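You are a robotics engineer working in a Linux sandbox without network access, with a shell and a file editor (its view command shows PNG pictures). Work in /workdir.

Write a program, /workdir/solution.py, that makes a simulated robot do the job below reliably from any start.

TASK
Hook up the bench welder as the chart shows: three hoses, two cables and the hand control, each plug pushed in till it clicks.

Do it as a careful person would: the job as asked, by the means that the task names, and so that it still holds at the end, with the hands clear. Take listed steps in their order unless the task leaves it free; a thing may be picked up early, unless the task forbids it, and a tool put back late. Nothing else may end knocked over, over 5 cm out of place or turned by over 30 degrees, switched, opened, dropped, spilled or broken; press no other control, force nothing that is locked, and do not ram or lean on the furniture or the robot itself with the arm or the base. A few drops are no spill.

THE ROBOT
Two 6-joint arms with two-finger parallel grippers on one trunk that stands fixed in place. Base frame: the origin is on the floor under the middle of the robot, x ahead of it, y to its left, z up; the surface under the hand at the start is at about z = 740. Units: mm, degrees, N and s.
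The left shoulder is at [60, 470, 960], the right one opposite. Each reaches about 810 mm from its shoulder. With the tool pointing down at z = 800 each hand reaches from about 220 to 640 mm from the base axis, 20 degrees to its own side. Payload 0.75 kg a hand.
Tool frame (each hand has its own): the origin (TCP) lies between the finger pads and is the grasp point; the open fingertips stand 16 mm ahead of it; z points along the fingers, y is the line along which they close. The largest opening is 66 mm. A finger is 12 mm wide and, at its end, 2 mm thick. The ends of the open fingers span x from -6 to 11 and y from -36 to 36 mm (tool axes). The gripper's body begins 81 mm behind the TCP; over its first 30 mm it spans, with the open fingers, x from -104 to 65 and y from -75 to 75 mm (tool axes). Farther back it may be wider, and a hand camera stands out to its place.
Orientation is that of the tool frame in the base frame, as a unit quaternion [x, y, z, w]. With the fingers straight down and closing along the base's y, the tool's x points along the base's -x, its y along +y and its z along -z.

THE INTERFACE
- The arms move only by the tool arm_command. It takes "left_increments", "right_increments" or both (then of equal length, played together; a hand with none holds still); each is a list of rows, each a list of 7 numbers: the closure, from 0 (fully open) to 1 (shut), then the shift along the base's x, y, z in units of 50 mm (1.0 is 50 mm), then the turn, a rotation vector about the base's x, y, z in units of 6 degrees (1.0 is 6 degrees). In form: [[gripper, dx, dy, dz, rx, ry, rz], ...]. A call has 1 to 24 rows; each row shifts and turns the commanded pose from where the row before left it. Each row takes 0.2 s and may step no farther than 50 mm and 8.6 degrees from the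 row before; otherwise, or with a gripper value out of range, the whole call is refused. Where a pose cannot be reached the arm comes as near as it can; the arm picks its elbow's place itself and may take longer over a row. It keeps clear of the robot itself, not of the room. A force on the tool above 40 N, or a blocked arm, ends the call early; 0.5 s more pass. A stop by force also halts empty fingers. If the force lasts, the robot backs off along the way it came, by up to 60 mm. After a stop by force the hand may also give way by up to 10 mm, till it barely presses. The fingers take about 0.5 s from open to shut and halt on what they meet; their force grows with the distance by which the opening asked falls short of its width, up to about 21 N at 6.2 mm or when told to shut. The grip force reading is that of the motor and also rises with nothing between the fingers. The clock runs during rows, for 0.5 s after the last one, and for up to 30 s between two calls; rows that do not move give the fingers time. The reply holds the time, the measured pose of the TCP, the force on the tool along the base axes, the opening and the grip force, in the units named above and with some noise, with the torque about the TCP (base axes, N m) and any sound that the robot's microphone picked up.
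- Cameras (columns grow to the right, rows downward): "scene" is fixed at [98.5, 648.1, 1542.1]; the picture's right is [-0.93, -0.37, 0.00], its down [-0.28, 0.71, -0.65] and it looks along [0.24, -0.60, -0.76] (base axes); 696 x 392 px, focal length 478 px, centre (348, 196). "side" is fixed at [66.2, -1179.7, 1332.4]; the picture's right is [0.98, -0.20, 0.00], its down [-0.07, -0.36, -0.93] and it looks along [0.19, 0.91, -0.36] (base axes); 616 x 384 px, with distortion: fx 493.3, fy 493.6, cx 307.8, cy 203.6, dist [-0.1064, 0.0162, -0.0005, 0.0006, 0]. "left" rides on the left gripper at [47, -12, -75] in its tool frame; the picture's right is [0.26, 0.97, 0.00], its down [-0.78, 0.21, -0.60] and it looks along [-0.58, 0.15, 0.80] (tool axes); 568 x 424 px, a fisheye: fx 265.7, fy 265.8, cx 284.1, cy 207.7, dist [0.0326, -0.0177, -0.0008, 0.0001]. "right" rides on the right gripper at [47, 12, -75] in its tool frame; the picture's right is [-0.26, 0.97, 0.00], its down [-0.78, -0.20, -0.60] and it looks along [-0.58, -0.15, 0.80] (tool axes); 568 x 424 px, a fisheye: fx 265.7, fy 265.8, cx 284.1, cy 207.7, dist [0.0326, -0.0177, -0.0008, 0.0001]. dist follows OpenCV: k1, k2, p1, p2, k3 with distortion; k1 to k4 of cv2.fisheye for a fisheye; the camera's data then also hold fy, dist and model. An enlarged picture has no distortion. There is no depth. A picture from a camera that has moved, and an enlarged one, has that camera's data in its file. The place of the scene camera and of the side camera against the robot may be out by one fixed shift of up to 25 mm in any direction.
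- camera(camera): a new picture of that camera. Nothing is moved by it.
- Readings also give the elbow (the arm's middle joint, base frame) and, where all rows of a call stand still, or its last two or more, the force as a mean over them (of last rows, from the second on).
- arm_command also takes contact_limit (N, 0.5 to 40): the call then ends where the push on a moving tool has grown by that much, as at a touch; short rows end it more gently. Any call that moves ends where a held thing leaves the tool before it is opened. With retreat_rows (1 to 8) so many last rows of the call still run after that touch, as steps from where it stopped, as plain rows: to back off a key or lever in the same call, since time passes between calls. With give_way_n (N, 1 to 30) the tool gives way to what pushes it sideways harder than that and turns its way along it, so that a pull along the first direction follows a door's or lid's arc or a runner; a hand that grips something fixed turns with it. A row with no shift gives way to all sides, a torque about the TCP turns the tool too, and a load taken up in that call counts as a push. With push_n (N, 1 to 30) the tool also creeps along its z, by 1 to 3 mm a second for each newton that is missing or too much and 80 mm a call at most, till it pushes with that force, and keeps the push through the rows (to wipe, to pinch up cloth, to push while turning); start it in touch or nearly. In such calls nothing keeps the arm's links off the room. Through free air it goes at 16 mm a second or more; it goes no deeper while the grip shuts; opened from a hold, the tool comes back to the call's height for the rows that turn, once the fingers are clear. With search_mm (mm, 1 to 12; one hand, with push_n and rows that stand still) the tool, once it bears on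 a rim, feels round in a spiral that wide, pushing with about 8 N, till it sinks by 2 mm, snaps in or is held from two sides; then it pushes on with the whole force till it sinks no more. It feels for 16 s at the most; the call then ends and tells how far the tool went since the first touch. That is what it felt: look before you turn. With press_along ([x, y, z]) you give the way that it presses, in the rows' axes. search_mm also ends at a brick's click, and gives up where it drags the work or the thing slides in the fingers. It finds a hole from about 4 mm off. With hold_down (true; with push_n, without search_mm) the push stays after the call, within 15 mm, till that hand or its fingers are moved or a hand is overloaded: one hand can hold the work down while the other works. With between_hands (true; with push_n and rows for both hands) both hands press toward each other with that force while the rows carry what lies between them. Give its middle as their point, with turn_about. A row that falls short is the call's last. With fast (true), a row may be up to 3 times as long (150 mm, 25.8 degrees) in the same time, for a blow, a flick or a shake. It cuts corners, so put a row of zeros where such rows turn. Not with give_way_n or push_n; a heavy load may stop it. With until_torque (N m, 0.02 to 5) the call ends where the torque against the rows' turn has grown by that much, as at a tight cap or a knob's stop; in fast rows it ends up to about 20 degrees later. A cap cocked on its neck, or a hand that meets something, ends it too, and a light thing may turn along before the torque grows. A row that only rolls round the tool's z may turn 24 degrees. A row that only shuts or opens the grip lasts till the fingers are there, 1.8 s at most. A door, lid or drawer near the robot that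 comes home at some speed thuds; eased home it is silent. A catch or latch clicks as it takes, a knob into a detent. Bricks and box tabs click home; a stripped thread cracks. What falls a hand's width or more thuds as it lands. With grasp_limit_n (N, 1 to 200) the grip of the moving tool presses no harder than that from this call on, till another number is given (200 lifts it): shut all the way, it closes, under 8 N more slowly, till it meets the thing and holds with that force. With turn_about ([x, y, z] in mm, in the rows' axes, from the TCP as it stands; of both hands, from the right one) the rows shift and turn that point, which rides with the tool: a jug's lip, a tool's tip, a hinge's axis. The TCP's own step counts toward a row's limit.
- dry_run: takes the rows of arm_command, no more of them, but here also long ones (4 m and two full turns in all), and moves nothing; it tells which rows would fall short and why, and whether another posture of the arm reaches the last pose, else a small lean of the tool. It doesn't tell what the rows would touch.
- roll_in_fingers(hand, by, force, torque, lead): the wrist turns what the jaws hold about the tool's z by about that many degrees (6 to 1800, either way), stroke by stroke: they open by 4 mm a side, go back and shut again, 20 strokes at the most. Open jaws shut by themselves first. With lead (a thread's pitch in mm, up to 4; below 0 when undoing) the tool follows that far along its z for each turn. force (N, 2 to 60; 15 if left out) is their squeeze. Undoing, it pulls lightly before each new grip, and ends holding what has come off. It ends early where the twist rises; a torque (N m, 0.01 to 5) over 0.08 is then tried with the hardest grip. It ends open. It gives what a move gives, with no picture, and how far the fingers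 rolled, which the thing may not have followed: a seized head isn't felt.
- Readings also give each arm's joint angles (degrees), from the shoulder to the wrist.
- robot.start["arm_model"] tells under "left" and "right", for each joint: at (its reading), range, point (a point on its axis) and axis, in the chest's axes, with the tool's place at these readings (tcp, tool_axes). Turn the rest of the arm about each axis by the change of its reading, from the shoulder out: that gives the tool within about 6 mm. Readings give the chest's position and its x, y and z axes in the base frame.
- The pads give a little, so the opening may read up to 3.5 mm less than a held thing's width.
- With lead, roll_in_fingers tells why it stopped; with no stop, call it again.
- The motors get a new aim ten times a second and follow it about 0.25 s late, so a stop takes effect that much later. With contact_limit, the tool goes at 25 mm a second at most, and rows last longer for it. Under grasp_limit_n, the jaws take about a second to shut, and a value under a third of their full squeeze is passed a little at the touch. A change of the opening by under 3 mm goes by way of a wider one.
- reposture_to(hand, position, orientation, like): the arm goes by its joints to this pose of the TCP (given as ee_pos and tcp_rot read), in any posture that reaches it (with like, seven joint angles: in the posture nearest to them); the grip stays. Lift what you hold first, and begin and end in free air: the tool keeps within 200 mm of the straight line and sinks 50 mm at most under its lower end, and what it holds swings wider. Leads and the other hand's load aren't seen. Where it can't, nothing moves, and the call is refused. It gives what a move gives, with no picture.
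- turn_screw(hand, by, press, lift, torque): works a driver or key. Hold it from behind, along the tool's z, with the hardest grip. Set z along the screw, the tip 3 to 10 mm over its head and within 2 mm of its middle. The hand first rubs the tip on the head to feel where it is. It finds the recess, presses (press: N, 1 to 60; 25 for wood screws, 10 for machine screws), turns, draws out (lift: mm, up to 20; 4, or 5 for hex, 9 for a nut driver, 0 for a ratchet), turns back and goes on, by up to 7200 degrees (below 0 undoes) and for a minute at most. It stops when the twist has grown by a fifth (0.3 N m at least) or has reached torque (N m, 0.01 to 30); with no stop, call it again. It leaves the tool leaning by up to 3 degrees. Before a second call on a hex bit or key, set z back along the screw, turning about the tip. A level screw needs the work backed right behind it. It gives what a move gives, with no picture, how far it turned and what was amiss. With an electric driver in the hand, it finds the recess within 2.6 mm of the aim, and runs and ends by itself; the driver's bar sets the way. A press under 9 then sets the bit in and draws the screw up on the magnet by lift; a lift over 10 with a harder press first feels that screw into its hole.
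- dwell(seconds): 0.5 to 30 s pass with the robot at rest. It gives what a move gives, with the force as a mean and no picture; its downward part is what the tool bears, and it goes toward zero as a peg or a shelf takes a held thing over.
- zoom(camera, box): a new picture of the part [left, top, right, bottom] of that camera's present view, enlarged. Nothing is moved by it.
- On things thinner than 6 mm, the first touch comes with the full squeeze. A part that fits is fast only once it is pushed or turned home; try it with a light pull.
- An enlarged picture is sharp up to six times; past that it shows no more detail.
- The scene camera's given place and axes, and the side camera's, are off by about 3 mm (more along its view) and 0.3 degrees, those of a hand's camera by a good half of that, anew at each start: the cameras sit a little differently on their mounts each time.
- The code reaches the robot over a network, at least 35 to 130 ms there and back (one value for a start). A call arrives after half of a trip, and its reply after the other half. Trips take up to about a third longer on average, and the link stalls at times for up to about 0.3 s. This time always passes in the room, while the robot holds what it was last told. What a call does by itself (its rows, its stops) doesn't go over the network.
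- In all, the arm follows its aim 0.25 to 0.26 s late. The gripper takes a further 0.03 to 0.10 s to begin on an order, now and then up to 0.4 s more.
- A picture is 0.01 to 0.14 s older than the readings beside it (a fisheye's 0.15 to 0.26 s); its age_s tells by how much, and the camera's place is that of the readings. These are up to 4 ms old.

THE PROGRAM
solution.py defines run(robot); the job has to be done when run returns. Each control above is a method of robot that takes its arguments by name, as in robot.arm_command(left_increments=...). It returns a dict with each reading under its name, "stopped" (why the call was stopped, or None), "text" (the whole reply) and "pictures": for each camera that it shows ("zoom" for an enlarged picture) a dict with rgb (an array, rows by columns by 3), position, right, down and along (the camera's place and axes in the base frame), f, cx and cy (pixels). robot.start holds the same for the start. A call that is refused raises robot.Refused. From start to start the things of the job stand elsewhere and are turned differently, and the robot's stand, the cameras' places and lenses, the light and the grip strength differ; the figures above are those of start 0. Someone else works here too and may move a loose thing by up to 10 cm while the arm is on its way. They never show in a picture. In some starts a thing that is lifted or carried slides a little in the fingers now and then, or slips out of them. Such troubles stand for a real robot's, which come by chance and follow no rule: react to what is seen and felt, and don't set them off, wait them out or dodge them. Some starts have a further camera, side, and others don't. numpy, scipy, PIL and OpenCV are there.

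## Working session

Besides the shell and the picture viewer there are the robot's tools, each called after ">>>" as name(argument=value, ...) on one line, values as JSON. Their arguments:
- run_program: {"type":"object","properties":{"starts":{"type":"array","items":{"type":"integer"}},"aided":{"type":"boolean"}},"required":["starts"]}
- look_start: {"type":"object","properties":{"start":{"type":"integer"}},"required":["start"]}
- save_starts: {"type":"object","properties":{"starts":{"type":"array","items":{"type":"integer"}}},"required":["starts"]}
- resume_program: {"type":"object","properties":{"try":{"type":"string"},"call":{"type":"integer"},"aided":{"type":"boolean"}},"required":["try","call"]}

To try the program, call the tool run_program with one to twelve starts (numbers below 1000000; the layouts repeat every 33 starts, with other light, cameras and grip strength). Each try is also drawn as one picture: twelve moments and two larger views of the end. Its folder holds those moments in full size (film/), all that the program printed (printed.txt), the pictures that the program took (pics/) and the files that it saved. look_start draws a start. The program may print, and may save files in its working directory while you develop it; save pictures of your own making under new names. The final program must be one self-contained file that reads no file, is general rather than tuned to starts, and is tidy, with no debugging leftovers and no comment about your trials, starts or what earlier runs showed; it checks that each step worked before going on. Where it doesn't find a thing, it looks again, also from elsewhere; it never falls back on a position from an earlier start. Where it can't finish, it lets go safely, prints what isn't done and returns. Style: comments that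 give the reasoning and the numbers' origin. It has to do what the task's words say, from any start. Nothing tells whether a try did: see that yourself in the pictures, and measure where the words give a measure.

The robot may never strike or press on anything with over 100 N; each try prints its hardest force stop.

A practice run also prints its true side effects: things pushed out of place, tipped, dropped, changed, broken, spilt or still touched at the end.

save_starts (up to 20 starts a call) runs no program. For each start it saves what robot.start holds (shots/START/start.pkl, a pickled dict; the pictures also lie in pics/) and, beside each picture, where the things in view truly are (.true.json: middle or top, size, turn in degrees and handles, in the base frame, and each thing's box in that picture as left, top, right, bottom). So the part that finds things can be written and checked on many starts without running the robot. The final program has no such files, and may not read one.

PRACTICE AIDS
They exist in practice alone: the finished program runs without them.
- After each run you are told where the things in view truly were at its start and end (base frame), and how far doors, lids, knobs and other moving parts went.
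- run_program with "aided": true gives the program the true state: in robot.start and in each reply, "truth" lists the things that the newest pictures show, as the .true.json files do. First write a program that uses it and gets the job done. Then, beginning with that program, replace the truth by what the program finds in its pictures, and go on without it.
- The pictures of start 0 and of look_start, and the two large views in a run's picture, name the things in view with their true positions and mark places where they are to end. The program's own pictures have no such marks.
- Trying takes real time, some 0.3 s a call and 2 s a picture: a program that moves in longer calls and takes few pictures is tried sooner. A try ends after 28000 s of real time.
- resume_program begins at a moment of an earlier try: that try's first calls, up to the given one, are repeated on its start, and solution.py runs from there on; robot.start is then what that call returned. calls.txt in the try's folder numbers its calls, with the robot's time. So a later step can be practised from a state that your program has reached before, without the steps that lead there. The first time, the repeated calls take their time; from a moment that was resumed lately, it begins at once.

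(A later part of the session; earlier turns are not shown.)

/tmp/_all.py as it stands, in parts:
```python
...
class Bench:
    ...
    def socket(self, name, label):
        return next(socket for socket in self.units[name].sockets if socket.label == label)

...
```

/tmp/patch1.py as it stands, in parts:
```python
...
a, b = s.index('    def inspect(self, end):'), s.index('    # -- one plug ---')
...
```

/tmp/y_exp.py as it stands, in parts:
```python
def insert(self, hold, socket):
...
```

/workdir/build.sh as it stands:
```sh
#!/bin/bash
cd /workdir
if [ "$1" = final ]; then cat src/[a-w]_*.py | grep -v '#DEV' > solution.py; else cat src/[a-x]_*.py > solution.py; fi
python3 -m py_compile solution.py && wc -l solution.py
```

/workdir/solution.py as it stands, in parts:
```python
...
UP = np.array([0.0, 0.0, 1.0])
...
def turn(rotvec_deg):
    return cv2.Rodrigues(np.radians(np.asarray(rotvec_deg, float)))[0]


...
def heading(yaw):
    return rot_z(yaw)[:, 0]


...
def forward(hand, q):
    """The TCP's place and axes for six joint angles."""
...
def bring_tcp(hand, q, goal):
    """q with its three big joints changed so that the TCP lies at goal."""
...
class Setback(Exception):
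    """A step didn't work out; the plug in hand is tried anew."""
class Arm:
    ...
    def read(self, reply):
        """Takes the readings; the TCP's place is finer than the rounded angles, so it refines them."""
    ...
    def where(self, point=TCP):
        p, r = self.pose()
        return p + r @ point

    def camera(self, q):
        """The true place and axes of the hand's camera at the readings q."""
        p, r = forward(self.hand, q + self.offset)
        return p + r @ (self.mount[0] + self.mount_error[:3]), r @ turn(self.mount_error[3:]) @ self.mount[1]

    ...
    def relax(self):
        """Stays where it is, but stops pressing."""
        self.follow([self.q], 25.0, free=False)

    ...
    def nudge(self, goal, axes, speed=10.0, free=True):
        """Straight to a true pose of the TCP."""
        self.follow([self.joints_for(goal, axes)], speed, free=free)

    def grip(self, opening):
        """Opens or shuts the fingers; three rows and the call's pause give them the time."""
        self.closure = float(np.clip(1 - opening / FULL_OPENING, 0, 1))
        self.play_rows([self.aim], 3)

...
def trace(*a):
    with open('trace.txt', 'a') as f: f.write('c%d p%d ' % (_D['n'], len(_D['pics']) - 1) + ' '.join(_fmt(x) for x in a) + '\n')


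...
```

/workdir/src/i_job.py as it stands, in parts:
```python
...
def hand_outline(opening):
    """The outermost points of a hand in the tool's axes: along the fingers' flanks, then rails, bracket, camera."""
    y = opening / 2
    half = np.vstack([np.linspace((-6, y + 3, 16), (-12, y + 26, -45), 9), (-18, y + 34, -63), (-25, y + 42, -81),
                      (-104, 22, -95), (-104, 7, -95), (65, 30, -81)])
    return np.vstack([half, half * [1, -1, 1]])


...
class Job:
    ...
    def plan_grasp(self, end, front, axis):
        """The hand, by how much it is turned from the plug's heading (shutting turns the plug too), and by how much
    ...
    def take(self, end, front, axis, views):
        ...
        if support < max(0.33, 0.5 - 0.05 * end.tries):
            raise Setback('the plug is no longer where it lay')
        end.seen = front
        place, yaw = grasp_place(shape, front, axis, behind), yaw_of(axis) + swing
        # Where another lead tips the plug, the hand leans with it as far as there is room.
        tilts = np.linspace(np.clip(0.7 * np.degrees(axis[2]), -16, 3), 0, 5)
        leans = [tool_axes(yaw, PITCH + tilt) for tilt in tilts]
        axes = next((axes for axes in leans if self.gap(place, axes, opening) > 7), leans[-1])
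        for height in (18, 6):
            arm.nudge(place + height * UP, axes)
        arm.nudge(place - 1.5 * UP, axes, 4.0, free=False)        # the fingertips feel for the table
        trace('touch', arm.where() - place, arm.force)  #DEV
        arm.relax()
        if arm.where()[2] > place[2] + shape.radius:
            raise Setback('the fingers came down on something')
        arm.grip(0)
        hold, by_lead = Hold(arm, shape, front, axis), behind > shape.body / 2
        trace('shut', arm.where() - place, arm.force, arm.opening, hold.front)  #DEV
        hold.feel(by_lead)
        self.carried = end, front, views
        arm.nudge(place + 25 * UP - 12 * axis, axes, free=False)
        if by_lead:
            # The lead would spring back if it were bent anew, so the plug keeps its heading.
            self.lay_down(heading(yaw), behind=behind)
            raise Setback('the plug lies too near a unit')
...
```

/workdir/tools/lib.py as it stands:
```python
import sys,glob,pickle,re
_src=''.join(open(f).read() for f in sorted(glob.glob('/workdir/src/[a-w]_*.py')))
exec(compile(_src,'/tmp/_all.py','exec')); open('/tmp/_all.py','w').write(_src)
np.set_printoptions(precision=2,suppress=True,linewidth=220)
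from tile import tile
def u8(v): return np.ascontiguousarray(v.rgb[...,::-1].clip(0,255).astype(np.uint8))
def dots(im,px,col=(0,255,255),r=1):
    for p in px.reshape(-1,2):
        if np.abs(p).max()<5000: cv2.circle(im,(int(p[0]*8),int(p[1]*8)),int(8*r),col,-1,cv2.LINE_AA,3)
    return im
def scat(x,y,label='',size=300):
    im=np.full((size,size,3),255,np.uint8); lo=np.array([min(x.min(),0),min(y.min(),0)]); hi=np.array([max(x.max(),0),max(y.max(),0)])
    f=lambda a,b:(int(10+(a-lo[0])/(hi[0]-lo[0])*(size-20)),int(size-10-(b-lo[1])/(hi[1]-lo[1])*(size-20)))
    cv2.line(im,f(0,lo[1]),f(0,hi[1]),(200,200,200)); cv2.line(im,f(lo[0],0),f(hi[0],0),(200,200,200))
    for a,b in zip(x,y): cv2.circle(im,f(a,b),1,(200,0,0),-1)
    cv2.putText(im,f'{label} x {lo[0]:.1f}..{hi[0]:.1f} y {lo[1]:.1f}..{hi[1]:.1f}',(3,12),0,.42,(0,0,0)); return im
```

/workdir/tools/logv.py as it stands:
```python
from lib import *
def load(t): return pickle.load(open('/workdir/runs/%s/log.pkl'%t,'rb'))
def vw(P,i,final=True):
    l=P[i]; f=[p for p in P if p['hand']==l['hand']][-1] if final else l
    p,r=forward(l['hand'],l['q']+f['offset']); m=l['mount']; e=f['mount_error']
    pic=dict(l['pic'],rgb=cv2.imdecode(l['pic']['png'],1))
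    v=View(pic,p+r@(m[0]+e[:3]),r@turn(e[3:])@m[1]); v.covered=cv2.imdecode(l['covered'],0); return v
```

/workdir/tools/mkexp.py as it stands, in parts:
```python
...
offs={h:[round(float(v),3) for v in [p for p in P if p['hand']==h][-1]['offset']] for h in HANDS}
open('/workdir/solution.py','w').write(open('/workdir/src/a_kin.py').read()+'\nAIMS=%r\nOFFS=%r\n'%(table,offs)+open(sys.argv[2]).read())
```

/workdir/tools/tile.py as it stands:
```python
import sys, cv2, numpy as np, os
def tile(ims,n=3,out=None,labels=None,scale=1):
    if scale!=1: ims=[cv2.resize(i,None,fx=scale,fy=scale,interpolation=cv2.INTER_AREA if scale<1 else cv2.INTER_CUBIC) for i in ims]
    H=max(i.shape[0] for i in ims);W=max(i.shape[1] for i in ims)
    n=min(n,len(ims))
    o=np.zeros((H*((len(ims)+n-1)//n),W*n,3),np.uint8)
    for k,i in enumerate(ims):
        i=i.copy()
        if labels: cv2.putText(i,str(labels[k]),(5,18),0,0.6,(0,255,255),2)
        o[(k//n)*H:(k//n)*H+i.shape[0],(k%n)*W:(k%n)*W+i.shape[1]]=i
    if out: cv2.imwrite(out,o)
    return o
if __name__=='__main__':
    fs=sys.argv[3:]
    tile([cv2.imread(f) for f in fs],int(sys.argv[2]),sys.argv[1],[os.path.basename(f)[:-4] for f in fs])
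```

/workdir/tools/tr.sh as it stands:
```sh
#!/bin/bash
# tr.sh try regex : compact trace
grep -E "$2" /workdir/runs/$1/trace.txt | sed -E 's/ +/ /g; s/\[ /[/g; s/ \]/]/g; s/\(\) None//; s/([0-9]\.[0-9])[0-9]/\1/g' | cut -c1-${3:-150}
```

```bash
cd /workdir && cat tools/pics.py; cat tools/calls.py; ls tools; python3 - <<'E'
import pickle, numpy as np, sys
sys.path.insert(0,'/workdir')
import solution as S
np.set_printoptions(precision=1, suppress=True, linewidth=200)
pics,calls=pickle.load(open('runs/037_start144/log.pkl','rb'))
p=pics[30]
class A: pass
off=p['offset']
pp,r=S.forward('left',p['q']+off)
place=pp+r@(p['mount'][0]+p['mount_error'][:3]); axes=r@S.turn(p['mount_error'][3:])@p['mount'][1]
f=p['pic']['f']; c=np.array([p['pic']['cx'],p['pic']['cy']])
import cv2
im=cv2.imdecode(p['pic']['png'],1); print(im.shape)
s=im.shape[1]/568
for px in [(200,487),(300,503),(120,340),(440,428)]:
    ray=axes@np.r_[(np.array(px)*s-c)/f,1]
    t=(461.5-place[0])/ray[0]
    print(px, place+t*ray)
for k in (137,138,139,152,153):
    name,kw,rep=calls[k-1]
    q=np.delete(np.array(rep['left_joint angles']),2); q=S.bring_tcp('left',q,np.array(rep['left_ee_pos']))
    P,R=S.forward('left',q+off)
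    print(k,P,rep['left_opening'],rep['left_contact_force'],rep['left_moment'], np.array(rep['left_contact_force'])@R, np.array(rep['left_moment'])@R)
    print(R)
E
```

```text
import sys,cv2
sys.path.insert(0,'/workdir/tools')
from tile import tile
import glob
d=glob.glob(f'/workdir/runs/*{sys.argv[1]}')[0]; ids=[]
for a in sys.argv[2].split(','):
    ids+=list(range(int(a.split('-')[0]),int(a.split('-')[-1])+1))
ims=[(i,cv2.imread(f'{d}/d{i:03d}.jpg')) for i in ids]; ims=[x for x in ims if x[1] is not None]
n=int(sys.argv[3]) if len(sys.argv)>3 else 5
tile([x[1] for x in ims],n,'/workdir/v/a.png',[x[0] for x in ims],min(1,1500/568/min(n,len(ims))))
from logv import *
P,C=load(sys.argv[1]); a,b=map(int,sys.argv[2].split('-'))
for n in range(a,b+1):
    name,k,r=C[n-1]
    if name!='arm_command': print(n,name); continue
    h='left' if 'left_increments' in k else 'right'; rows=np.array(k[h+'_increments'])
    print(n,h[0],len(rows),'cl %.2f'%rows[-1,0],'move',(rows[:,1:4].sum(0)*50).round(),'at',np.round(r[h+'_ee_pos']),'F',np.round(r[h+'_contact_force']),'op',r[h+'_opening'],'ff',r[h+'_finger_force'],r.get('heard') or '',(r['stopped'] or '')[:50])
ba0.py
ba1.py
calls.py
closeups.py
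data.py
kin.py
kin2.py
lib.py
logv.py
mkexp.py
mont.py
pics.py
prof.py
rings0.py
showlog.py
stiff.py
stiff2.py
t1.py
t2.py
t3.py
t4.py
t5.py
t_ring.py
tau.py
tau2.py
tile.py
tr.sh
x_exp.py
(568, 568, 3)
(200, 487) [461.5 173.7 833.6]
(300, 503) [461.5 238.5 830.3]
(120, 340) [461.5 104.1 746.5]
(440, 428) [461.5 347.5 746.1]
137 [437.1 180.4 775.1] 29.5 [-3.6, 2.7, 5.6] [0.3, 0.07, 0.03] [-0.5 -0.9 -7.1] [-0.1  0.3  0.1]
[[-0.5  0.8  0.4]
 [ 0.6  0.7 -0.5]
 [-0.7  0.  -0.7]]
138 [440.7 178.8 773.5] 28.5 [-20.3, 13.1, 27.4] [1.52, -1.63, 1.74] [ -1.8  -6.3 -35.9] [-2.8  0.1  0.2]
[[-0.5  0.8  0.5]
 [ 0.6  0.6 -0.5]
 [-0.7  0.  -0.7]]
139 [439.8 178.8 773.4] 29.7 [-9.2, 5.0, 6.8] [0.15, -0.81, 0.7] [  2.4  -3.6 -11.7] [-1.  -0.4 -0. ]
[[-0.5  0.8  0.5]
 [ 0.6  0.6 -0.5]
 [-0.7  0.  -0.7]]
152 [435.  186.  772.8] 23.0 [-18.8, 11.3, 20.4] [1.06, -1.61, 1.91] [  1.7  -6.4 -29.2] [-2.7 -0.3 -0.1]
[[-0.5  0.7  0.5]
 [ 0.5  0.7 -0.5]
 [-0.7  0.  -0.7]]
153 [435.7 184.7 774.1] 23.0 [-8.5, 3.5, 6.6] [0.42, -0.97, 1.25] [  1.6  -3.9 -10.5] [-1.6 -0.4 -0.2]
[[-0.5  0.7  0.5]
 [ 0.5  0.7 -0.5]
 [-0.7 -0.  -0.7]]
```

```bash
cd /workdir && ls runs/037_start144/film/ start0/pics; python3 - <<'E'
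import cv2,glob,numpy as np
fs=sorted(glob.glob('/workdir/runs/037_start144/film/*'))
ims=[cv2.imread(f) for f in fs if f.endswith(('png','jpg'))]
print([i.shape for i in ims])
sel=[ims[k] for k in (3,4,5,6)]
out=[cv2.resize((255*(i[100:340,180:500]/255.)**0.55).astype(np.uint8),None,fx=2.3,fy=2.3,interpolation=cv2.INTER_CUBIC) for i in sel]
cv2.imwrite('/workdir/v/a.png',np.vstack([np.hstack(out[:2]),np.hstack(out[2:])]))
E
```

```text
runs/037_start144/film/:
00_0s.png
01_38s.png
02_65s.png
03_100s.png
04_151s.png
05_193s.png
06_271s.png
07_340s.png
08_474s.png
09_653s.png
10_729s.png
11_817s.png

start0/pics:
000_left.json
000_left.png
000_right.json
000_right.png
000_scene.json
000_scene.png
000_side.json
000_side.png
[(400, 640, 3), (400, 640, 3), (400, 640, 3), (400, 640, 3), (400, 640, 3), (400, 640, 3), (400, 640, 3), (400, 640, 3), (400, 640, 3), (400, 640, 3), (400, 640, 3), (400, 640, 3)]
```

View /workdir/v/a.png

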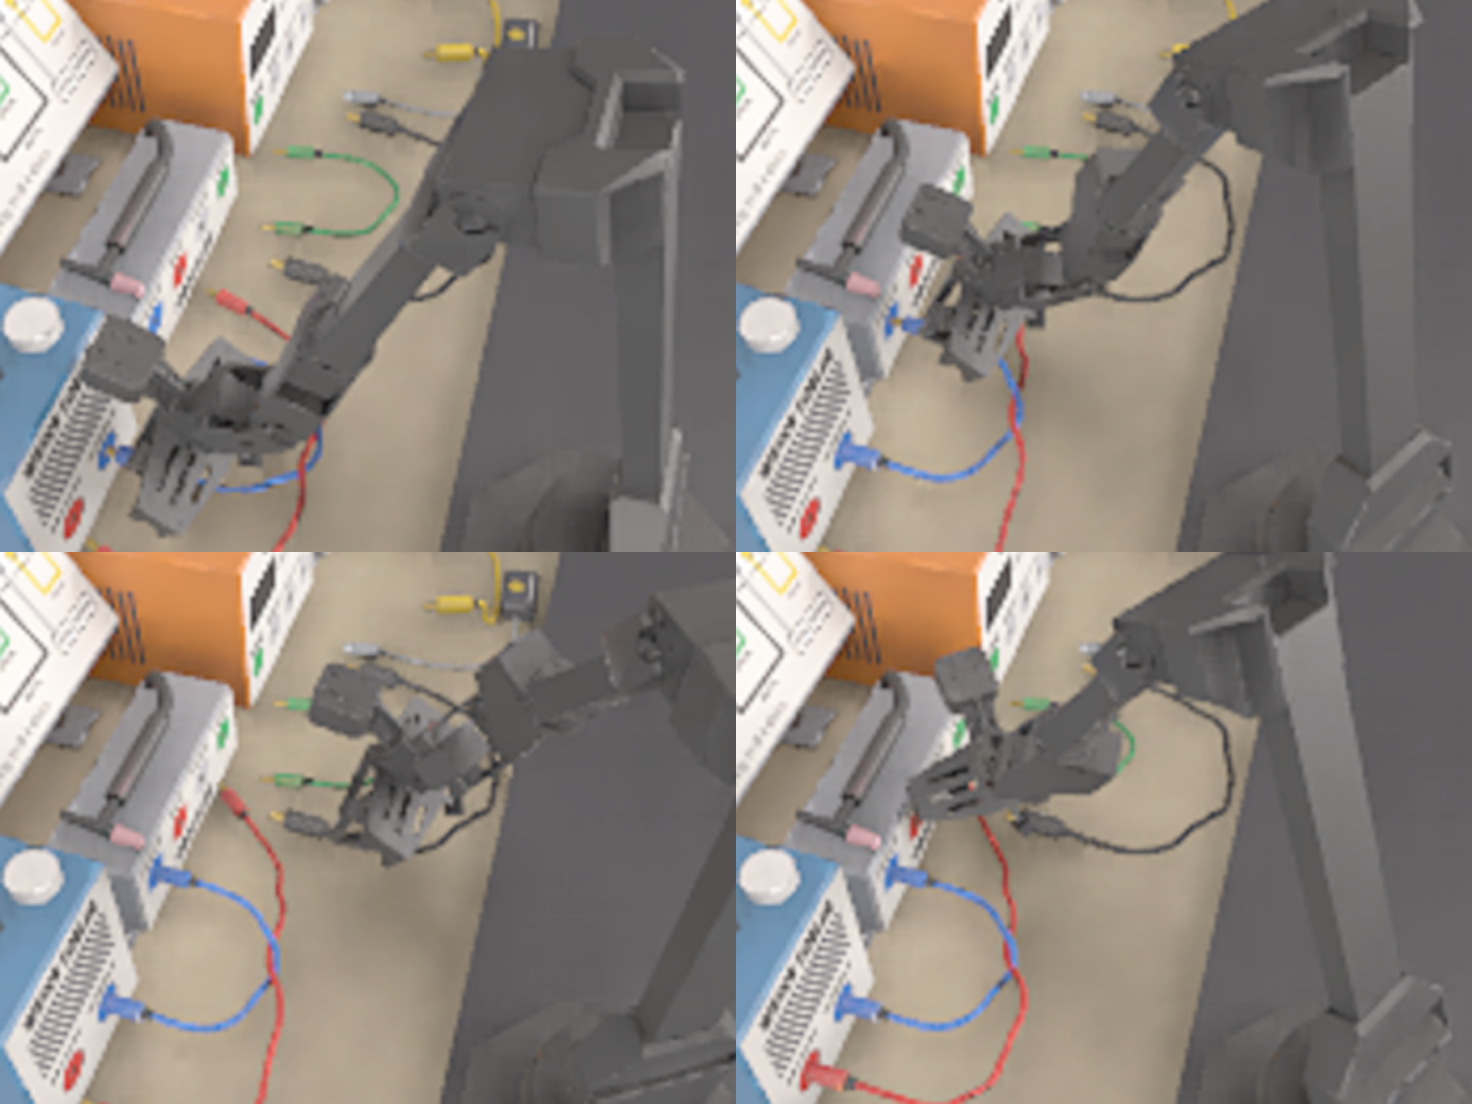

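```bash
cd /workdir && cat > /tmp/patch5.py <<'E'
def sub(f, a, b):
    p = '/workdir/src/' + f; s = open(p).read()
    assert s.count(a) == 1, (f, s.count(a), a)
    open(p, 'w').write(s.replace(a, b))

sub('i_job.py', '''    """The outermost points of a hand in the tool's axes: along the fingers' flanks, then rails, bracket, camera."""
    y = opening / 2
    half = np.vstack([np.linspace((-6, y + 3, 16), (-12, y + 26, -45), 9), (-18, y + 34, -63), (-25, y + 42, -81),
                      (-104, 22, -95), (-104, 7, -95), (65, 30, -81)])
''', '''    """The outermost points of a hand in the tool's axes: the fingers' flanks, which move with the opening,
    and then the body's rail, bracket and camera, which do not."""
    y = opening / 2
    half = np.vstack([np.linspace((-6, y + 3, 16), (-12, y + 26, -45), 9), (-18, y + 34, -63),
                      np.linspace((-25, 45, -81), (-25, 75, -81), 4), (-104, 22, -95), (-104, 7, -95), (65, 30, -81)])
''')
sub('i_job.py', '''        for height in (18, 6):
            arm.nudge(place + height * UP, axes)
        arm.nudge(place - 1.5 * UP, axes, 4.0, free=False)        # the fingertips feel for the table
        trace('touch', arm.where() - place, arm.force)  #DEV
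        arm.relax()
        if arm.where()[2] > place[2] + shape.radius:
            raise Setback('the fingers came down on something')
        arm.grip(0)
''', '''        for height, speed in ((18, 10.0), (6, 10.0), (-1.5, 4.0)):      # in the last step the fingertips feel the table
            arm.nudge(place + height * UP, axes, speed, free=height > 0)
            if arm.where()[2] > place[2] + max(height, 0) + shape.radius:
                raise Setback('the hand came down on something')
        trace('touch', arm.where() - place, arm.force)  #DEV
        arm.relax()
        arm.grip(0)
''')
E
python3 /tmp/patch5.py && ./build.sh && awk 'length>120 && !/#DEV/' src/[a-w]*.py
python3 - <<'E'
import pickle, numpy as np, sys
sys.path.insert(0,'/workdir')
import solution as S
# what would be planned for plugs lying at the foot of the torch block at various headings
st=pickle.load(open('shots/12/start.pkl','rb'))
class R: start=st
job=S.Job(R())
for u,p in zip(job.bench.units.values(),([447.8,480.4,-0.4],[461.5,227.0,0.3],[463.3,-62.6,0.4],[461.8,-288.0,0.1])): u.pose=np.array(p)
S.trace=lambda *a: None
end=job.leads['red'][1]
for tries in (0,1,2,3):
  end.tries=tries
  for yaw in (-20,-30,-40,-49,-55,-60,-70,-80,-90):
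    ax=S.heading(yaw)
    front=np.array([461.5-max(16*ax[0]+3.5*abs(ax[1]),7.9*abs(ax[1])),165,748])
    try: r=job.plan_grasp(end,front,ax)
    except S.Setback as e: r=str(e)
    print(tries,yaw,front.round(),r)
E
```

```text
1621 solution.py
0 -20 [445. 165. 748.] ('left', 0, 0)
0 -30 [446. 165. 748.] ('left', 0, 0)
0 -40 [447. 165. 748.] ('left', 0, 0)
0 -49 [448. 165. 748.] ('left', 8, 0)
0 -55 [449. 165. 748.] ('left', 16, 0)
0 -60 [450. 165. 748.] ('left', 16, np.float64(29.0))
0 -70 [453. 165. 748.] ('left', 24, np.float64(39.0))
0 -80 [454. 165. 748.] the plug lies out of reach
0 -90 [454. 165. 748.] the plug lies out of reach
1 -20 [445. 165. 748.] ('left', 0, 3)
1 -30 [446. 165. 748.] ('left', 0, 3)
1 -40 [447. 165. 748.] ('left', 0, 3)
1 -49 [448. 165. 748.] ('left', 8, 3)
1 -55 [449. 165. 748.] ('left', 16, 3)
1 -60 [450. 165. 748.] ('left', 24, 3)
1 -70 [453. 165. 748.] ('left', 32, np.float64(29.0))
1 -80 [454. 165. 748.] the plug lies out of reach
1 -90 [454. 165. 748.] the plug lies out of reach
2 -20 [445. 165. 748.] ('left', 0, 0)
2 -30 [446. 165. 748.] ('left', 0, 0)
2 -40 [447. 165. 748.] ('left', 0, 0)
2 -49 [448. 165. 748.] ('left', 8, 0)
2 -55 [449. 165. 748.] ('left', 32, 0)
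2 -60 [450. 165. 748.] ('left', 16, np.float64(29.0))
2 -70 [453. 165. 748.] ('left', 24, np.float64(39.0))
2 -80 [454. 165. 748.] the plug lies out of reach
2 -90 [454. 165. 748.] the plug lies out of reach
3 -20 [445. 165. 748.] ('left', 0, 6)
3 -30 [446. 165. 748.] ('left', 0, 6)
3 -40 [447. 165. 748.] ('left', 0, 6)
3 -49 [448. 165. 748.] ('left', 8, 6)
3 -55 [449. 165. 748.] ('left', 16, 6)
3 -60 [450. 165. 748.] ('left', 32, 6)
3 -70 [453. 165. 748.] ('left', 24, np.float64(39.0))
3 -80 [454. 165. 748.] the plug lies out of reach
3 -90 [454. 165. 748.] the plug lies out of reach
```

```bash
cd /workdir && cat > src/x_force.py <<'E'


_plan = Job.plan_grasp


def _forced(self, end, front, axis):
    hand, swing, behind = _plan(self, end, front, axis)
    if end.tries == 0 and end.colour in ('red', 'black', 'grey') and behind < 10 and front[0] > 370:
        behind = end.shape.tail + (-12 if end.socket.label in ('HOT', 'POWER', 'REMOTE') else -2)
        trace('FORCED', behind)
    return hand, swing, behind


Job.plan_grasp = _forced
E
./build.sh
```

```text
1635 solution.py
```

>>> run_program(starts=[144,319,303])

```text
start 144: the program ran to its end; ended at 936 s after 502 calls; force stops 0; side effects: none; picture: runs/038_start144/film.png
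truly, at the start (base frame, mm): blue hose middle [290.0, 357.0, 748.0]; blue plug middle [365.0, 423.0, 748.0], turned -87.0 degrees; blue plug middle [376.0, 313.0, 749.0], turned -77.0 degrees; red hose middle [300.0, 369.0, 747.0]; red plug middle [403.0, 497.0, 748.0], turned -92.0 degrees; red plug middle [428.0, 247.0, 748.0], turned -86.0 degrees; green hose middle [338.0, 68.0, 744.0]; green plug middle [403.0, 139.0, 747.0], turned -79.0 degrees; green plug middle [424.0, 28.0, 747.0], turned -79.0 degrees; black cable middle [243.0, 85.0, 744.0]; black plug middle [369.0, 191.0, 751.0], turned -94.0 degrees; black plug middle [351.0, -40.0, 751.0], turned -94.0 degrees; yellow cable middle [258.0, -258.0, 746.0]; yellow plug middle [293.0, -186.0, 751.0], turned -68.0 degrees; yellow plug middle [346.0, -312.0, 751.0], turned -67.0 degrees; grey lead middle [257.0, -111.0, 745.0]
truly, at the end (base frame, mm): blue hose middle [372.0, 380.0, 789.0]; blue plug middle [445.0, 448.0, 795.0], turned -91.0 degrees; blue plug middle [457.0, 315.0, 795.0], turned -91.0 degrees; red hose middle [350.0, 390.0, 789.0]; red plug middle [446.0, 510.0, 795.0], turned -92.0 degrees; red plug middle [457.0, 255.0, 795.0], turned -89.0 degrees; green hose middle [381.0, 79.0, 791.0]; green plug middle [458.0, 135.0, 795.0], turned -90.0 degrees; green plug middle [458.0, 22.0, 795.0], turned -90.0 degrees; black cable middle [337.0, 79.0, 779.0]; black plug middle [453.0, 195.0, 795.0], turned -90.0 degrees; black plug middle [453.0, -36.0, 795.0], turned -90.0 degrees; yellow cable middle [393.0, -205.0, 792.0]; yellow plug middle [453.0, -152.0, 795.0], turned -90.0 degrees; yellow plug middle [453.0, -290.0, 795.0], turned -90.0 degrees; grey lead middle [335.0,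 -124.0, 769.0]
All eleven plugs have clicked and are still in.

start 319: the program ran to its end; ended at 1137 s after 607 calls; force stops 0; side effects: none; picture: runs/038_start319/film.png
truly, at the start (base frame, mm): blue hose middle [311.0, 319.0, 748.0]; blue plug middle [378.0, 394.0, 748.0], turned -81.0 degrees; blue plug middle [402.0, 279.0, 749.0], turned -74.0 degrees; red hose middle [325.0, 331.0, 746.0]; red plug middle [425.0, 463.0, 748.0], turned -90.0 degrees; red plug middle [459.0, 214.0, 748.0], turned -85.0 degrees; green hose middle [371.0, -19.0, 744.0]; green plug middle [431.0, 55.0, 747.0], turned -75.0 degrees; green plug middle [460.0, -54.0, 747.0], turned -75.0 degrees; black cable middle [259.0, 80.0, 744.0]; black plug middle [407.0, 152.0, 751.0], turned -108.0 degrees; black plug middle [334.0, -67.0, 751.0], turned -108.0 degrees; yellow cable middle [315.0, -331.0, 745.0]; yellow plug middle [348.0, -229.0, 751.0], turned -58.0 degrees; yellow plug middle [421.0, -346.0, 751.0], turned -58.0 degrees; grey lead middle [326.0, -138.0, 745.0]
truly, at the end (base frame, mm): blue hose middle [415.0, 322.0, 786.0]; blue plug middle [484.0, 387.0, 795.0], turned -90.0 degrees; blue plug middle [507.0, 265.0, 795.0], turned -91.0 degrees; red hose middle [393.0, 340.0, 788.0]; red plug middle [484.0, 449.0, 795.0], turned -90.0 degrees; red plug middle [507.0, 205.0, 795.0], turned -90.0 degrees; green hose middle [435.0, 31.0, 790.0]; green plug middle [508.0, 85.0, 795.0], turned -90.0 degrees; green plug middle [518.0, -22.0, 795.0], turned -92.0 degrees; black cable middle [389.0, 33.0, 776.0]; black plug middle [503.0, 145.0, 795.0], turned -90.0 degrees; black plug middle [510.0, -80.0, 794.0], turned -93.0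 degrees; yellow cable middle [424.0, -265.0, 789.0]; yellow plug middle [505.0, -196.0, 795.0], turned -92.0 degrees; yellow plug middle [503.0, -340.0, 795.0], turned -90.0 degrees; grey lead middle [387.0, -157.0, 768.0]
All eleven plugs have clicked and are still in.

start 303: the program ran to its end; ended at 947 s after 545 calls; force stops 0; side effects: none; picture: runs/038_start303/film.png
truly, at the start (base frame, mm): blue hose middle [281.0, 292.0, 744.0]; blue plug middle [338.0, 378.0, 748.0], turned -73.0 degrees; blue plug middle [377.0, 254.0, 748.0], turned -73.0 degrees; red hose middle [280.0, 326.0, 744.0]; red plug middle [386.0, 462.0, 748.0], turned -85.0 degrees; red plug middle [409.0, 211.0, 748.0], turned -85.0 degrees; green hose middle [338.0, 72.0, 744.0]; green plug middle [428.0, 104.0, 747.0], turned -106.0 degrees; green plug middle [397.0, -4.0, 747.0], turned -106.0 degrees; black cable middle [337.0, 55.0, 744.0]; black plug middle [457.0, 168.0, 751.0], turned -91.0 degrees; black plug middle [452.0, -63.0, 751.0], turned -91.0 degrees; yellow cable middle [300.0, -203.0, 747.0]; yellow plug middle [361.0, -112.0, 751.0], turned -88.0 degrees; yellow plug middle [366.0, -250.0, 751.0], turned -88.0 degrees; grey lead middle [329.0, -161.0, 745.0]
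truly, at the end (base frame, mm): blue hose middle [469.0, 323.0, 792.0]; blue plug middle [583.0, 372.0, 795.0], turned -71.0 degrees; blue plug middle [507.0, 265.0, 795.0], turned -90.0 degrees; red hose middle [416.0, 314.0, 768.0]; red plug middle [562.0, 429.0, 795.0], turned -70.0 degrees; red plug middle [507.0, 205.0, 794.0], turned -90.0 degrees; green hose middle [433.0, 30.0, 790.0]; green plug middle [508.0, 85.0, 795.0], turned -90.0 degrees; green plug middle [513.0, -31.0, 795.0], turned -96.0 degrees; black cable middle [385.0, 35.0, 777.0]; black plug middle [503.0, 145.0, 795.0], turned -90.0 degrees; black plug middle [501.0, -88.0, 794.0], turned -96.0 degrees; yellow cable middle [431.0, -287.0, 789.0]; yellow plug middle [488.0, -204.0, 795.0], turned -95.0 degrees; yellow plug middle [502.0, -340.0, 795.0], turned -90.0 degrees; grey lead middle [376.0, -164.0, 768.0]
All eleven plugs have clicked and are still in.
```

```bash
cd /workdir && rm src/x_force.py && ./build.sh && for s in 144 319 303; do echo "== $s"; tools/tr.sh 038_start$s '=====.*(red|black|grey)|FORCED|SETBACK|OVER|lay down|close (red|black|grey)|EVENT.*(pop|thud|stopped|force)' 130; done
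```

```text
1621 solution.py
== 144
c99 p23 ===== red RETURN try 0 [447.7 511.5 795.]
c111 p28 SETBACK the plug was not found
c111 p28 ===== red HOT try 0 [460.8 257.1 795.]
c124 p33 FORCED 29.0
c127 p34 close red [443.4 222.2 748.7] -2.8 -0.0 support 0.7
c133 p34 lay down [443.4 222.2 748.7] [400. 254.3 747.8] [55.4 63.8 68.0]
c138 p34 SETBACK the plug lies too near a unit
c141 p34 ===== red RETURN try 1 [447.7 511.5 795.]
c155 p40 close red [437.6 514.9 747.5] -21.1 -15.3 support 0.7
c180 p43 ===== red HOT try 1 [460.8 257.1 795.]
c187 p46 close red [448.0 171.4 748.7] -47.5 -0.4 support 0.7
c266 p59 ===== black POWER try 0 [461.2 197.1 795.]
c272 p61 FORCED 39.0
c276 p62 close black [377.3 190.3 750.5] -4.5 -0.3 support 0.7
c282 p62 lay down [377.3 190.3 750.5] [377.3 190.3 750.8] [7.0 13.8 18.9]
c287 p62 SETBACK the plug lies too near a unit
c290 p62 ===== black MINUS try 0 [462.7 -33.5 795.]
c300 p65 close black [361.8 -39.6 750.4] -4.2 -0.2 support 0.7
c323 p68 ===== black POWER try 1 [461.2 197.1 795.]
c330 p71 close black [378.1 200.0 750.6] 7.7 -0.3 support 0.7
c420 p85 ===== grey REMOTE try 0 [463.1 -91.5 795.]
c422 p86 FORCED 27.0
c425 p87 close grey [376.7 -76.3 750.2] 4.0 2.8 support 0.5
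c431 p87 lay down [376.7 -76.3 750.2] [379.6 -116.2 748.8] [53.2 54.5 62.6]
c436 p87 SETBACK the plug lies too near a unit
c439 p87 ===== grey REMOTE try 1 [463.1 -91.5 795.]
c447 p90 close grey [381.1 -125.3 749.3] -14.5 0.3 support 0.6
== 319
c89 p21 ===== red RETURN try 0 [488.1 449.4 795.]
c99 p26 SETBACK the plug was not found
c99 p26 ===== red HOT try 0 [513.9 205.7 795.]
c110 p31 FORCED 29.0
c113 p32 close red [497.7 171.7 749.0] 3.6 0.0 support 0.8
c119 p32 lay down [497.7 171.7 749.0] [449.6 218.8 747.8] [73.8 84.1 84.4]
c124 p32 SETBACK the plug lies too near a unit
c127 p32 ===== red RETURN try 1 [488.1 449.4 795.]
c141 p38 SETBACK the plug was not found
c141 p38 ===== red HOT try 1 [513.9 205.7 795.]
c157 p45 close red [501.5 102.9 748.8] -44.5 -0.0 support 0.8
c181 p48 ===== red RETURN try 2 [488.1 449.4 795.]
c207 p60 SETBACK the plug was not found
c207 p60 ===== red RETURN try 3 [488.1 449.4 795.]
c237 p73 close red [487.1 483.3 743.6] -0.0 -11.7 support 0.5
c257 p75 SETBACK the plug did not click
c259 p75 lay down [487.1 483.3 743.6] [427.2 472.5 747.8] [72.3 76.5 77.3]
c326 p85 ===== black POWER try 0 [514.3 145.7 795.]
c332 p87 FORCED 39.0
c336 p88 close black [415.7 147.7 750.5] -18.9 -0.3 support 0.7
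c342 p88 lay down [415.7 147.7 750.5] [447.3 147.4 750.8] [47.5 50.9 52.7]
c347 p88 SETBACK the plug lies too near a unit
c350 p88 ===== black MINUS try 0 [522.7 -79.5 795.]
c361 p91 close black [344.8 -74.3 750.9] -23.9 -0.4 support 0.6
c385 p94 ===== black POWER try 1 [514.3 145.7 795.]
c393 p97 close black [449.7 160.3 751.2] 4.8 -0.2 support 0.7
c475 p110 ===== grey REMOTE try 0 [520.4 -137.5 795.]
c477 p111 FORCED 27.0
c480 p112 close grey [455.8 -133.7 749.4] -8.7 0.3 support 0.7
c486 p112 lay down [455.8 -133.7 749.4] [460.4 -104.1 748.8] [54.2 61.6 65.5]
c491 p112 SETBACK the plug lies too near a unit
c494 p112 ===== grey REMOTE try 1 [520.4 -137.5 795.]
c502 p115 close grey [457.8 -97.0 749.3] 7.7 0.3 support 0.6
c549 p129 ===== red RETURN try 4 [488.1 449.4 795.]
c558 p133 close red [297.0 583.7 748.6] 86.6 -0.0 support 0.7
== 303
c77 p21 SETBACK the fingers do not hold the plug
c127 p29 ===== red RETURN try 0 [566.7 434.4 795.]
c131 p31 FORCED 39.0
c134 p32 close red [391.0 463.4 748.4] 5.8 -0.3 support 0.8
c140 p32 lay down [391.0 463.4 748.4] [409.0 435.1 747.8] [71.0 73.4 74.]
c145 p32 SETBACK the plug lies too near a unit
c148 p32 ===== red HOT try 0 [513.9 205.4 795.]
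c151 p33 FORCED 29.0
c154 p34 close red [416.1 211.7 747.1] 7.5 -0.2 support 0.8
c160 p34 lay down [416.1 211.7 747.1] [416.1 211.7 747.8] [48.3 55.7 64.8]
c165 p34 SETBACK the plug lies too near a unit
c168 p34 ===== red RETURN try 1 [566.7 434.4 795.]
c178 p38 close red [405.7 432.6 748.1] 2.0 -0.4 support 0.8
c201 p41 ===== red HOT try 1 [513.9 205.4 795.]
c208 p44 close red [415.1 180.5 747.7] -3.4 0.0 support 0.8
c294 p58 ===== black POWER try 0 [514.3 145.4 795.]
c300 p60 FORCED 39.0
c304 p61 close black [467.6 163.7 749.7] -5.8 1.6 support 0.6
c310 p61 lay down [467.6 163.7 749.7] [453.7 175.2 750.8] [40.4 44.8 47.6]
c315 p61 SETBACK the plug lies too near a unit
c318 p61 ===== black MINUS try 0 [513.9 -88.7 795.]
c325 p63 FORCED 49.0
c329 p64 close black [463.9 -73.0 751.1] -6.4 0.2 support 0.7
c335 p64 lay down [463.9 -73.0 751.1] [447.9 -81.3 750.8] [24.3 42.6 51.8]
c340 p64 SETBACK the plug lies too near a unit
c343 p64 ===== black POWER try 1 [514.3 145.4 795.]
c356 p68 close black [451.1 186.7 750.1] 5.9 -0.0 support 0.7
c380 p71 ===== black MINUS try 1 [513.9 -88.7 795.]
c388 p74 close black [447.7 -81.9 750.1] -4.3 -0.4 support 0.7
c470 p87 ===== grey REMOTE try 0 [507.9 -146.4 795.]
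c472 p88 FORCED 27.0
c475 p89 close grey [459.5 -155.3 748.5] -8.1 0.1 support 0.7
c481 p89 lay down [459.5 -155.3 748.5] [450.3 -113.6 748.8] [59.5 60.0 68.1]
c486 p89 SETBACK the plug lies too near a unit
c489 p89 ===== grey REMOTE try 1 [507.9 -146.4 795.]
c497 p92 close grey [470.3 -100.0 748.6] 9.8 0.1 support 0.6
```

```bash
cd /workdir && tools/tr.sh 038_start319 '^c(8[9]|9[0-9]|12[7-9]|13[0-9]|14[01]|18[1-9]|19[0-9]|2[0-6][0-9]) ' 170 | head -120; python3 tools/pics.py 038_start319 22,24,25,26,49,50,72,73,74,75 5
```

```text
c89 p21 inspect blue COLD [0.2 0.1 -0.1] 0.7 hole [-1.0 -1.0 1.6] empty False DONE
c89 p21 ===== red RETURN try 0 [488.1 449.4 795.]
c93 p23 plug red 0 [499.2 172.0 747.0] 3.4 0.4 score 1.2 support 0.6 merit 0.2 lead aslant
c93 p23 plug red 26 [553.3 521.5 753.2] 47.6 -18.8 score 0.8 support 0.4 merit -0.3 lead 
c99 p26 SETBACK the plug was not found
c99 p26 ===== red HOT try 0 [513.9 205.7 795.]
c127 p32 ===== red RETURN try 1 [488.1 449.4 795.]
c130 p33 inspect red RETURN [-8.1 0.3 -1.4] 0.1 hole [-0.1 -0.5 1.4] empty True OPEN
c134 p35 plug red 0 [502.4 99.9 749.7] -45.6 2.8 score 0.9 support 0.7 merit 0.1 aslant
c138 p37 plug red 13 [480.7 483.2 747.7] 2.0 -15.4 score 0.7 support 0.6 merit -0.2 lead aslant
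c141 p38 SETBACK the plug was not found
c141 p38 ===== red HOT try 1 [513.9 205.7 795.]
c181 p48 inspect red HOT [0.0 0.0 -0.1] 0.7 hole [-0.8 -1.0 1.3] empty False DONE
c181 p48 ===== red RETURN try 2 [488.1 449.4 795.]
c183 p49 inspect red RETURN [-4.8 0. -2.2] 0.1 hole [-0.1 -0.5 1.5] empty True OPEN
c191 p53 plug red 13 [484.3 485.2 748.0] 1.9 -15.3 score 0.8 support 0.5 merit -0.2 aslant
c191 p53 plug red 26 [474.3 488.3 754.0] -16.3 -23.8 score 0.7 support 0.5 merit -0.3 lead 
c207 p60 SETBACK the plug was not found
c207 p60 ===== red RETURN try 3 [488.1 449.4 795.]
c209 p61 inspect red RETURN [-6.9 -0.1 -1.3] 0.1 hole [0.0 -0.3 1.4] empty True OPEN
c224 p68 plug red 13 [484.8 489.8 743.2] -1.6 -15.2 score 0.8 support 0.5 merit -0.1 lead aslant
c234 p72 plan 0.0 left 0 6
c237 p73 close red [487.1 483.3 743.6] -0.0 -11.7 support 0.5
c240 p73 touch [0.5 0.2 -0.3] [-7.4 0.2 13.]
c242 p73 shut [2.1 0.2 1.2] [-2.3 0.1 0.1] 14.4 [25.8 -0. -18.3]
c245 p74 fits [26.2 1.2 -19.7] [54.5 0.5 -17.5] 0.5 [25.5 0.6 -17.7] [55.4 -0.4 -14.5] 0.5
c245 p74 ring [0.8 0.3 1.3] 0.2 tip [-17.1 -5.3 -12.5]
c248 p75 fits [25.8 1.5 -20.5] [54.0 1.0 -19.0] 0.6 [24.2 0.8 -17.6] [55.3 -0.0 -15.0] 0.4
c248 p75 ring [0.8 0.5 0.8] 0.3 tip [-10.0 2.8 -0.7]
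c251 p75 enter 0 0 [-3.7 0.5 1.0] [7.2 -0.2 3.0] [-4.0 0.3 3.1]
c252 p75 push 4 [0. -6.6] [-7.5 1.1 -5.2] [-4.1 0.3 4.1]
c253 p75 push 9 [-0.9 6.7] [-3.3 0.3 0.4] [-9.6 1.6 -18.1]
c254 p75 push 14 [-0.9 6.7] [-2.8 0.5 -0.2] [-27.5 2.3 -5.9]
c255 p75 push 18 [-0.9 6.7] [-2.5 0.4 -0.5] [-31.6 2.3 -3.5]
c256 p75 push 21 [-0.9 6.7] [0.5 0.1 1.7] [-28.8 1.9 -3.4]
c257 p75 push 24 [-0.9 3.9] [1.3 0.6 1.3] [-26.1 2.3 -1.6]
c257 p75 SETBACK the plug did not click
c259 p75 lay down [487.1 483.3 743.6] [427.2 472.5 747.8] [72.3 76.5 77.3]
c264 p75 ===== green GAS try 0 [514.6 85.7 795.]
c267 p76 plug green 0 [439.3 57.9 746.0] 15.1 0.3 score 1.1 support 0.7 merit 0.3 lead aslant
c267 p76 plug green 0 [469.1 -52.2 746.1] 18.2 1.4 score 1.1 support 0.5 merit 0.1 aslant
c267 p76 plug black 0 [417.3 147.7 749.2] -19.3 0.9 score 1.5 support 0.7 merit 0.3 lead aslant
c267 p76 neighbour [417.3 147.7 749.2] on top False covered False shadow False
c267 p76 plan 0.0 left 0 0
```

View /workdir/v/a.png

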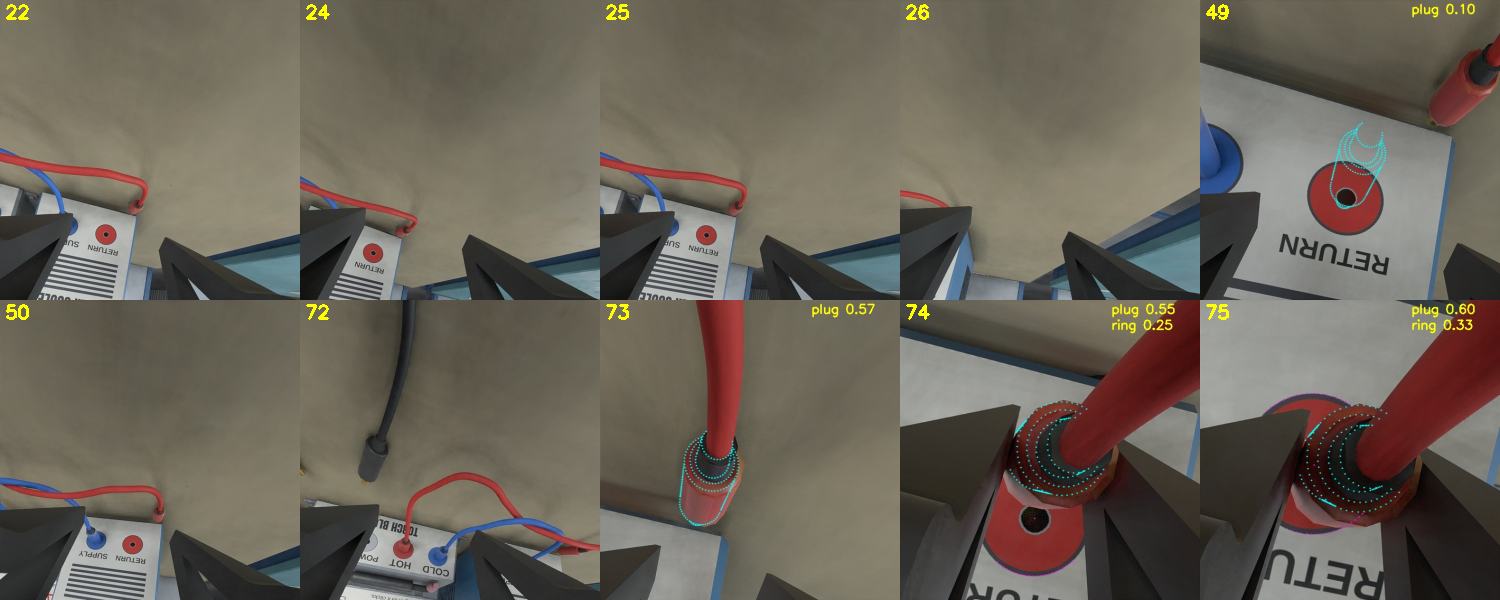

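```bash
cd /workdir && cat tools/logv.py; cat tools/tile.py; cat tools/t5.py | head -40
```

```text
from lib import *
def load(t): return pickle.load(open('/workdir/runs/%s/log.pkl'%t,'rb'))
def vw(P,i,final=True):
    l=P[i]; f=[p for p in P if p['hand']==l['hand']][-1] if final else l
    p,r=forward(l['hand'],l['q']+f['offset']); m=l['mount']; e=f['mount_error']
    pic=dict(l['pic'],rgb=cv2.imdecode(l['pic']['png'],1))
    v=View(pic,p+r@(m[0]+e[:3]),r@turn(e[3:])@m[1]); v.covered=cv2.imdecode(l['covered'],0); return v
import sys, cv2, numpy as np, os
def tile(ims,n=3,out=None,labels=None,scale=1):
    if scale!=1: ims=[cv2.resize(i,None,fx=scale,fy=scale,interpolation=cv2.INTER_AREA if scale<1 else cv2.INTER_CUBIC) for i in ims]
    H=max(i.shape[0] for i in ims);W=max(i.shape[1] for i in ims)
    n=min(n,len(ims))
    o=np.zeros((H*((len(ims)+n-1)//n),W*n,3),np.uint8)
    for k,i in enumerate(ims):
        i=i.copy()
        if labels: cv2.putText(i,str(labels[k]),(5,18),0,0.6,(0,255,255),2)
        o[(k//n)*H:(k//n)*H+i.shape[0],(k%n)*W:(k%n)*W+i.shape[1]]=i
    if out: cv2.imwrite(out,o)
    return o
if __name__=='__main__':
    fs=sys.argv[3:]
    tile([cv2.imread(f) for f in fs],int(sys.argv[2]),sys.argv[1],[os.path.basename(f)[:-4] for f in fs])
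from logv import *
P,C=load('026_start0')
U=dict(c=[466.8,377.19,-2.17],t=[470.81,122.53,-0.5],w=[450.21,-167.21,-7.93],e=[467.13,-392.18,-0.45])
for i,u,x,y in [(0,'c',213,140),(0,'c',170,372),(1,'c',528,135),(2,'c',987,176),(3,'t',1180,137),(3,'t',1177,250),(2,'t',922,128),(2,'t',870,262),(5,'w',573,515),(5,'w',487,745),(8,'w',177,889),(7,'e',1180,493),(7,'e',1308,499),(7,'e',1186,626),(7,'e',1147,494),(4,'t',58,478)]:
    v=vw(P,i); px=np.array([x%375,y%375])*v.rgb.shape[1]/375; d=v.axes@v.rays(px); o=np.array([*U[u][:2],0]); A=rot_z(U[u][2])
    X=v.place+d*((o-v.place)@A[:,0])/(d@A[:,0]); print(i,u,(X-o)@A)
```

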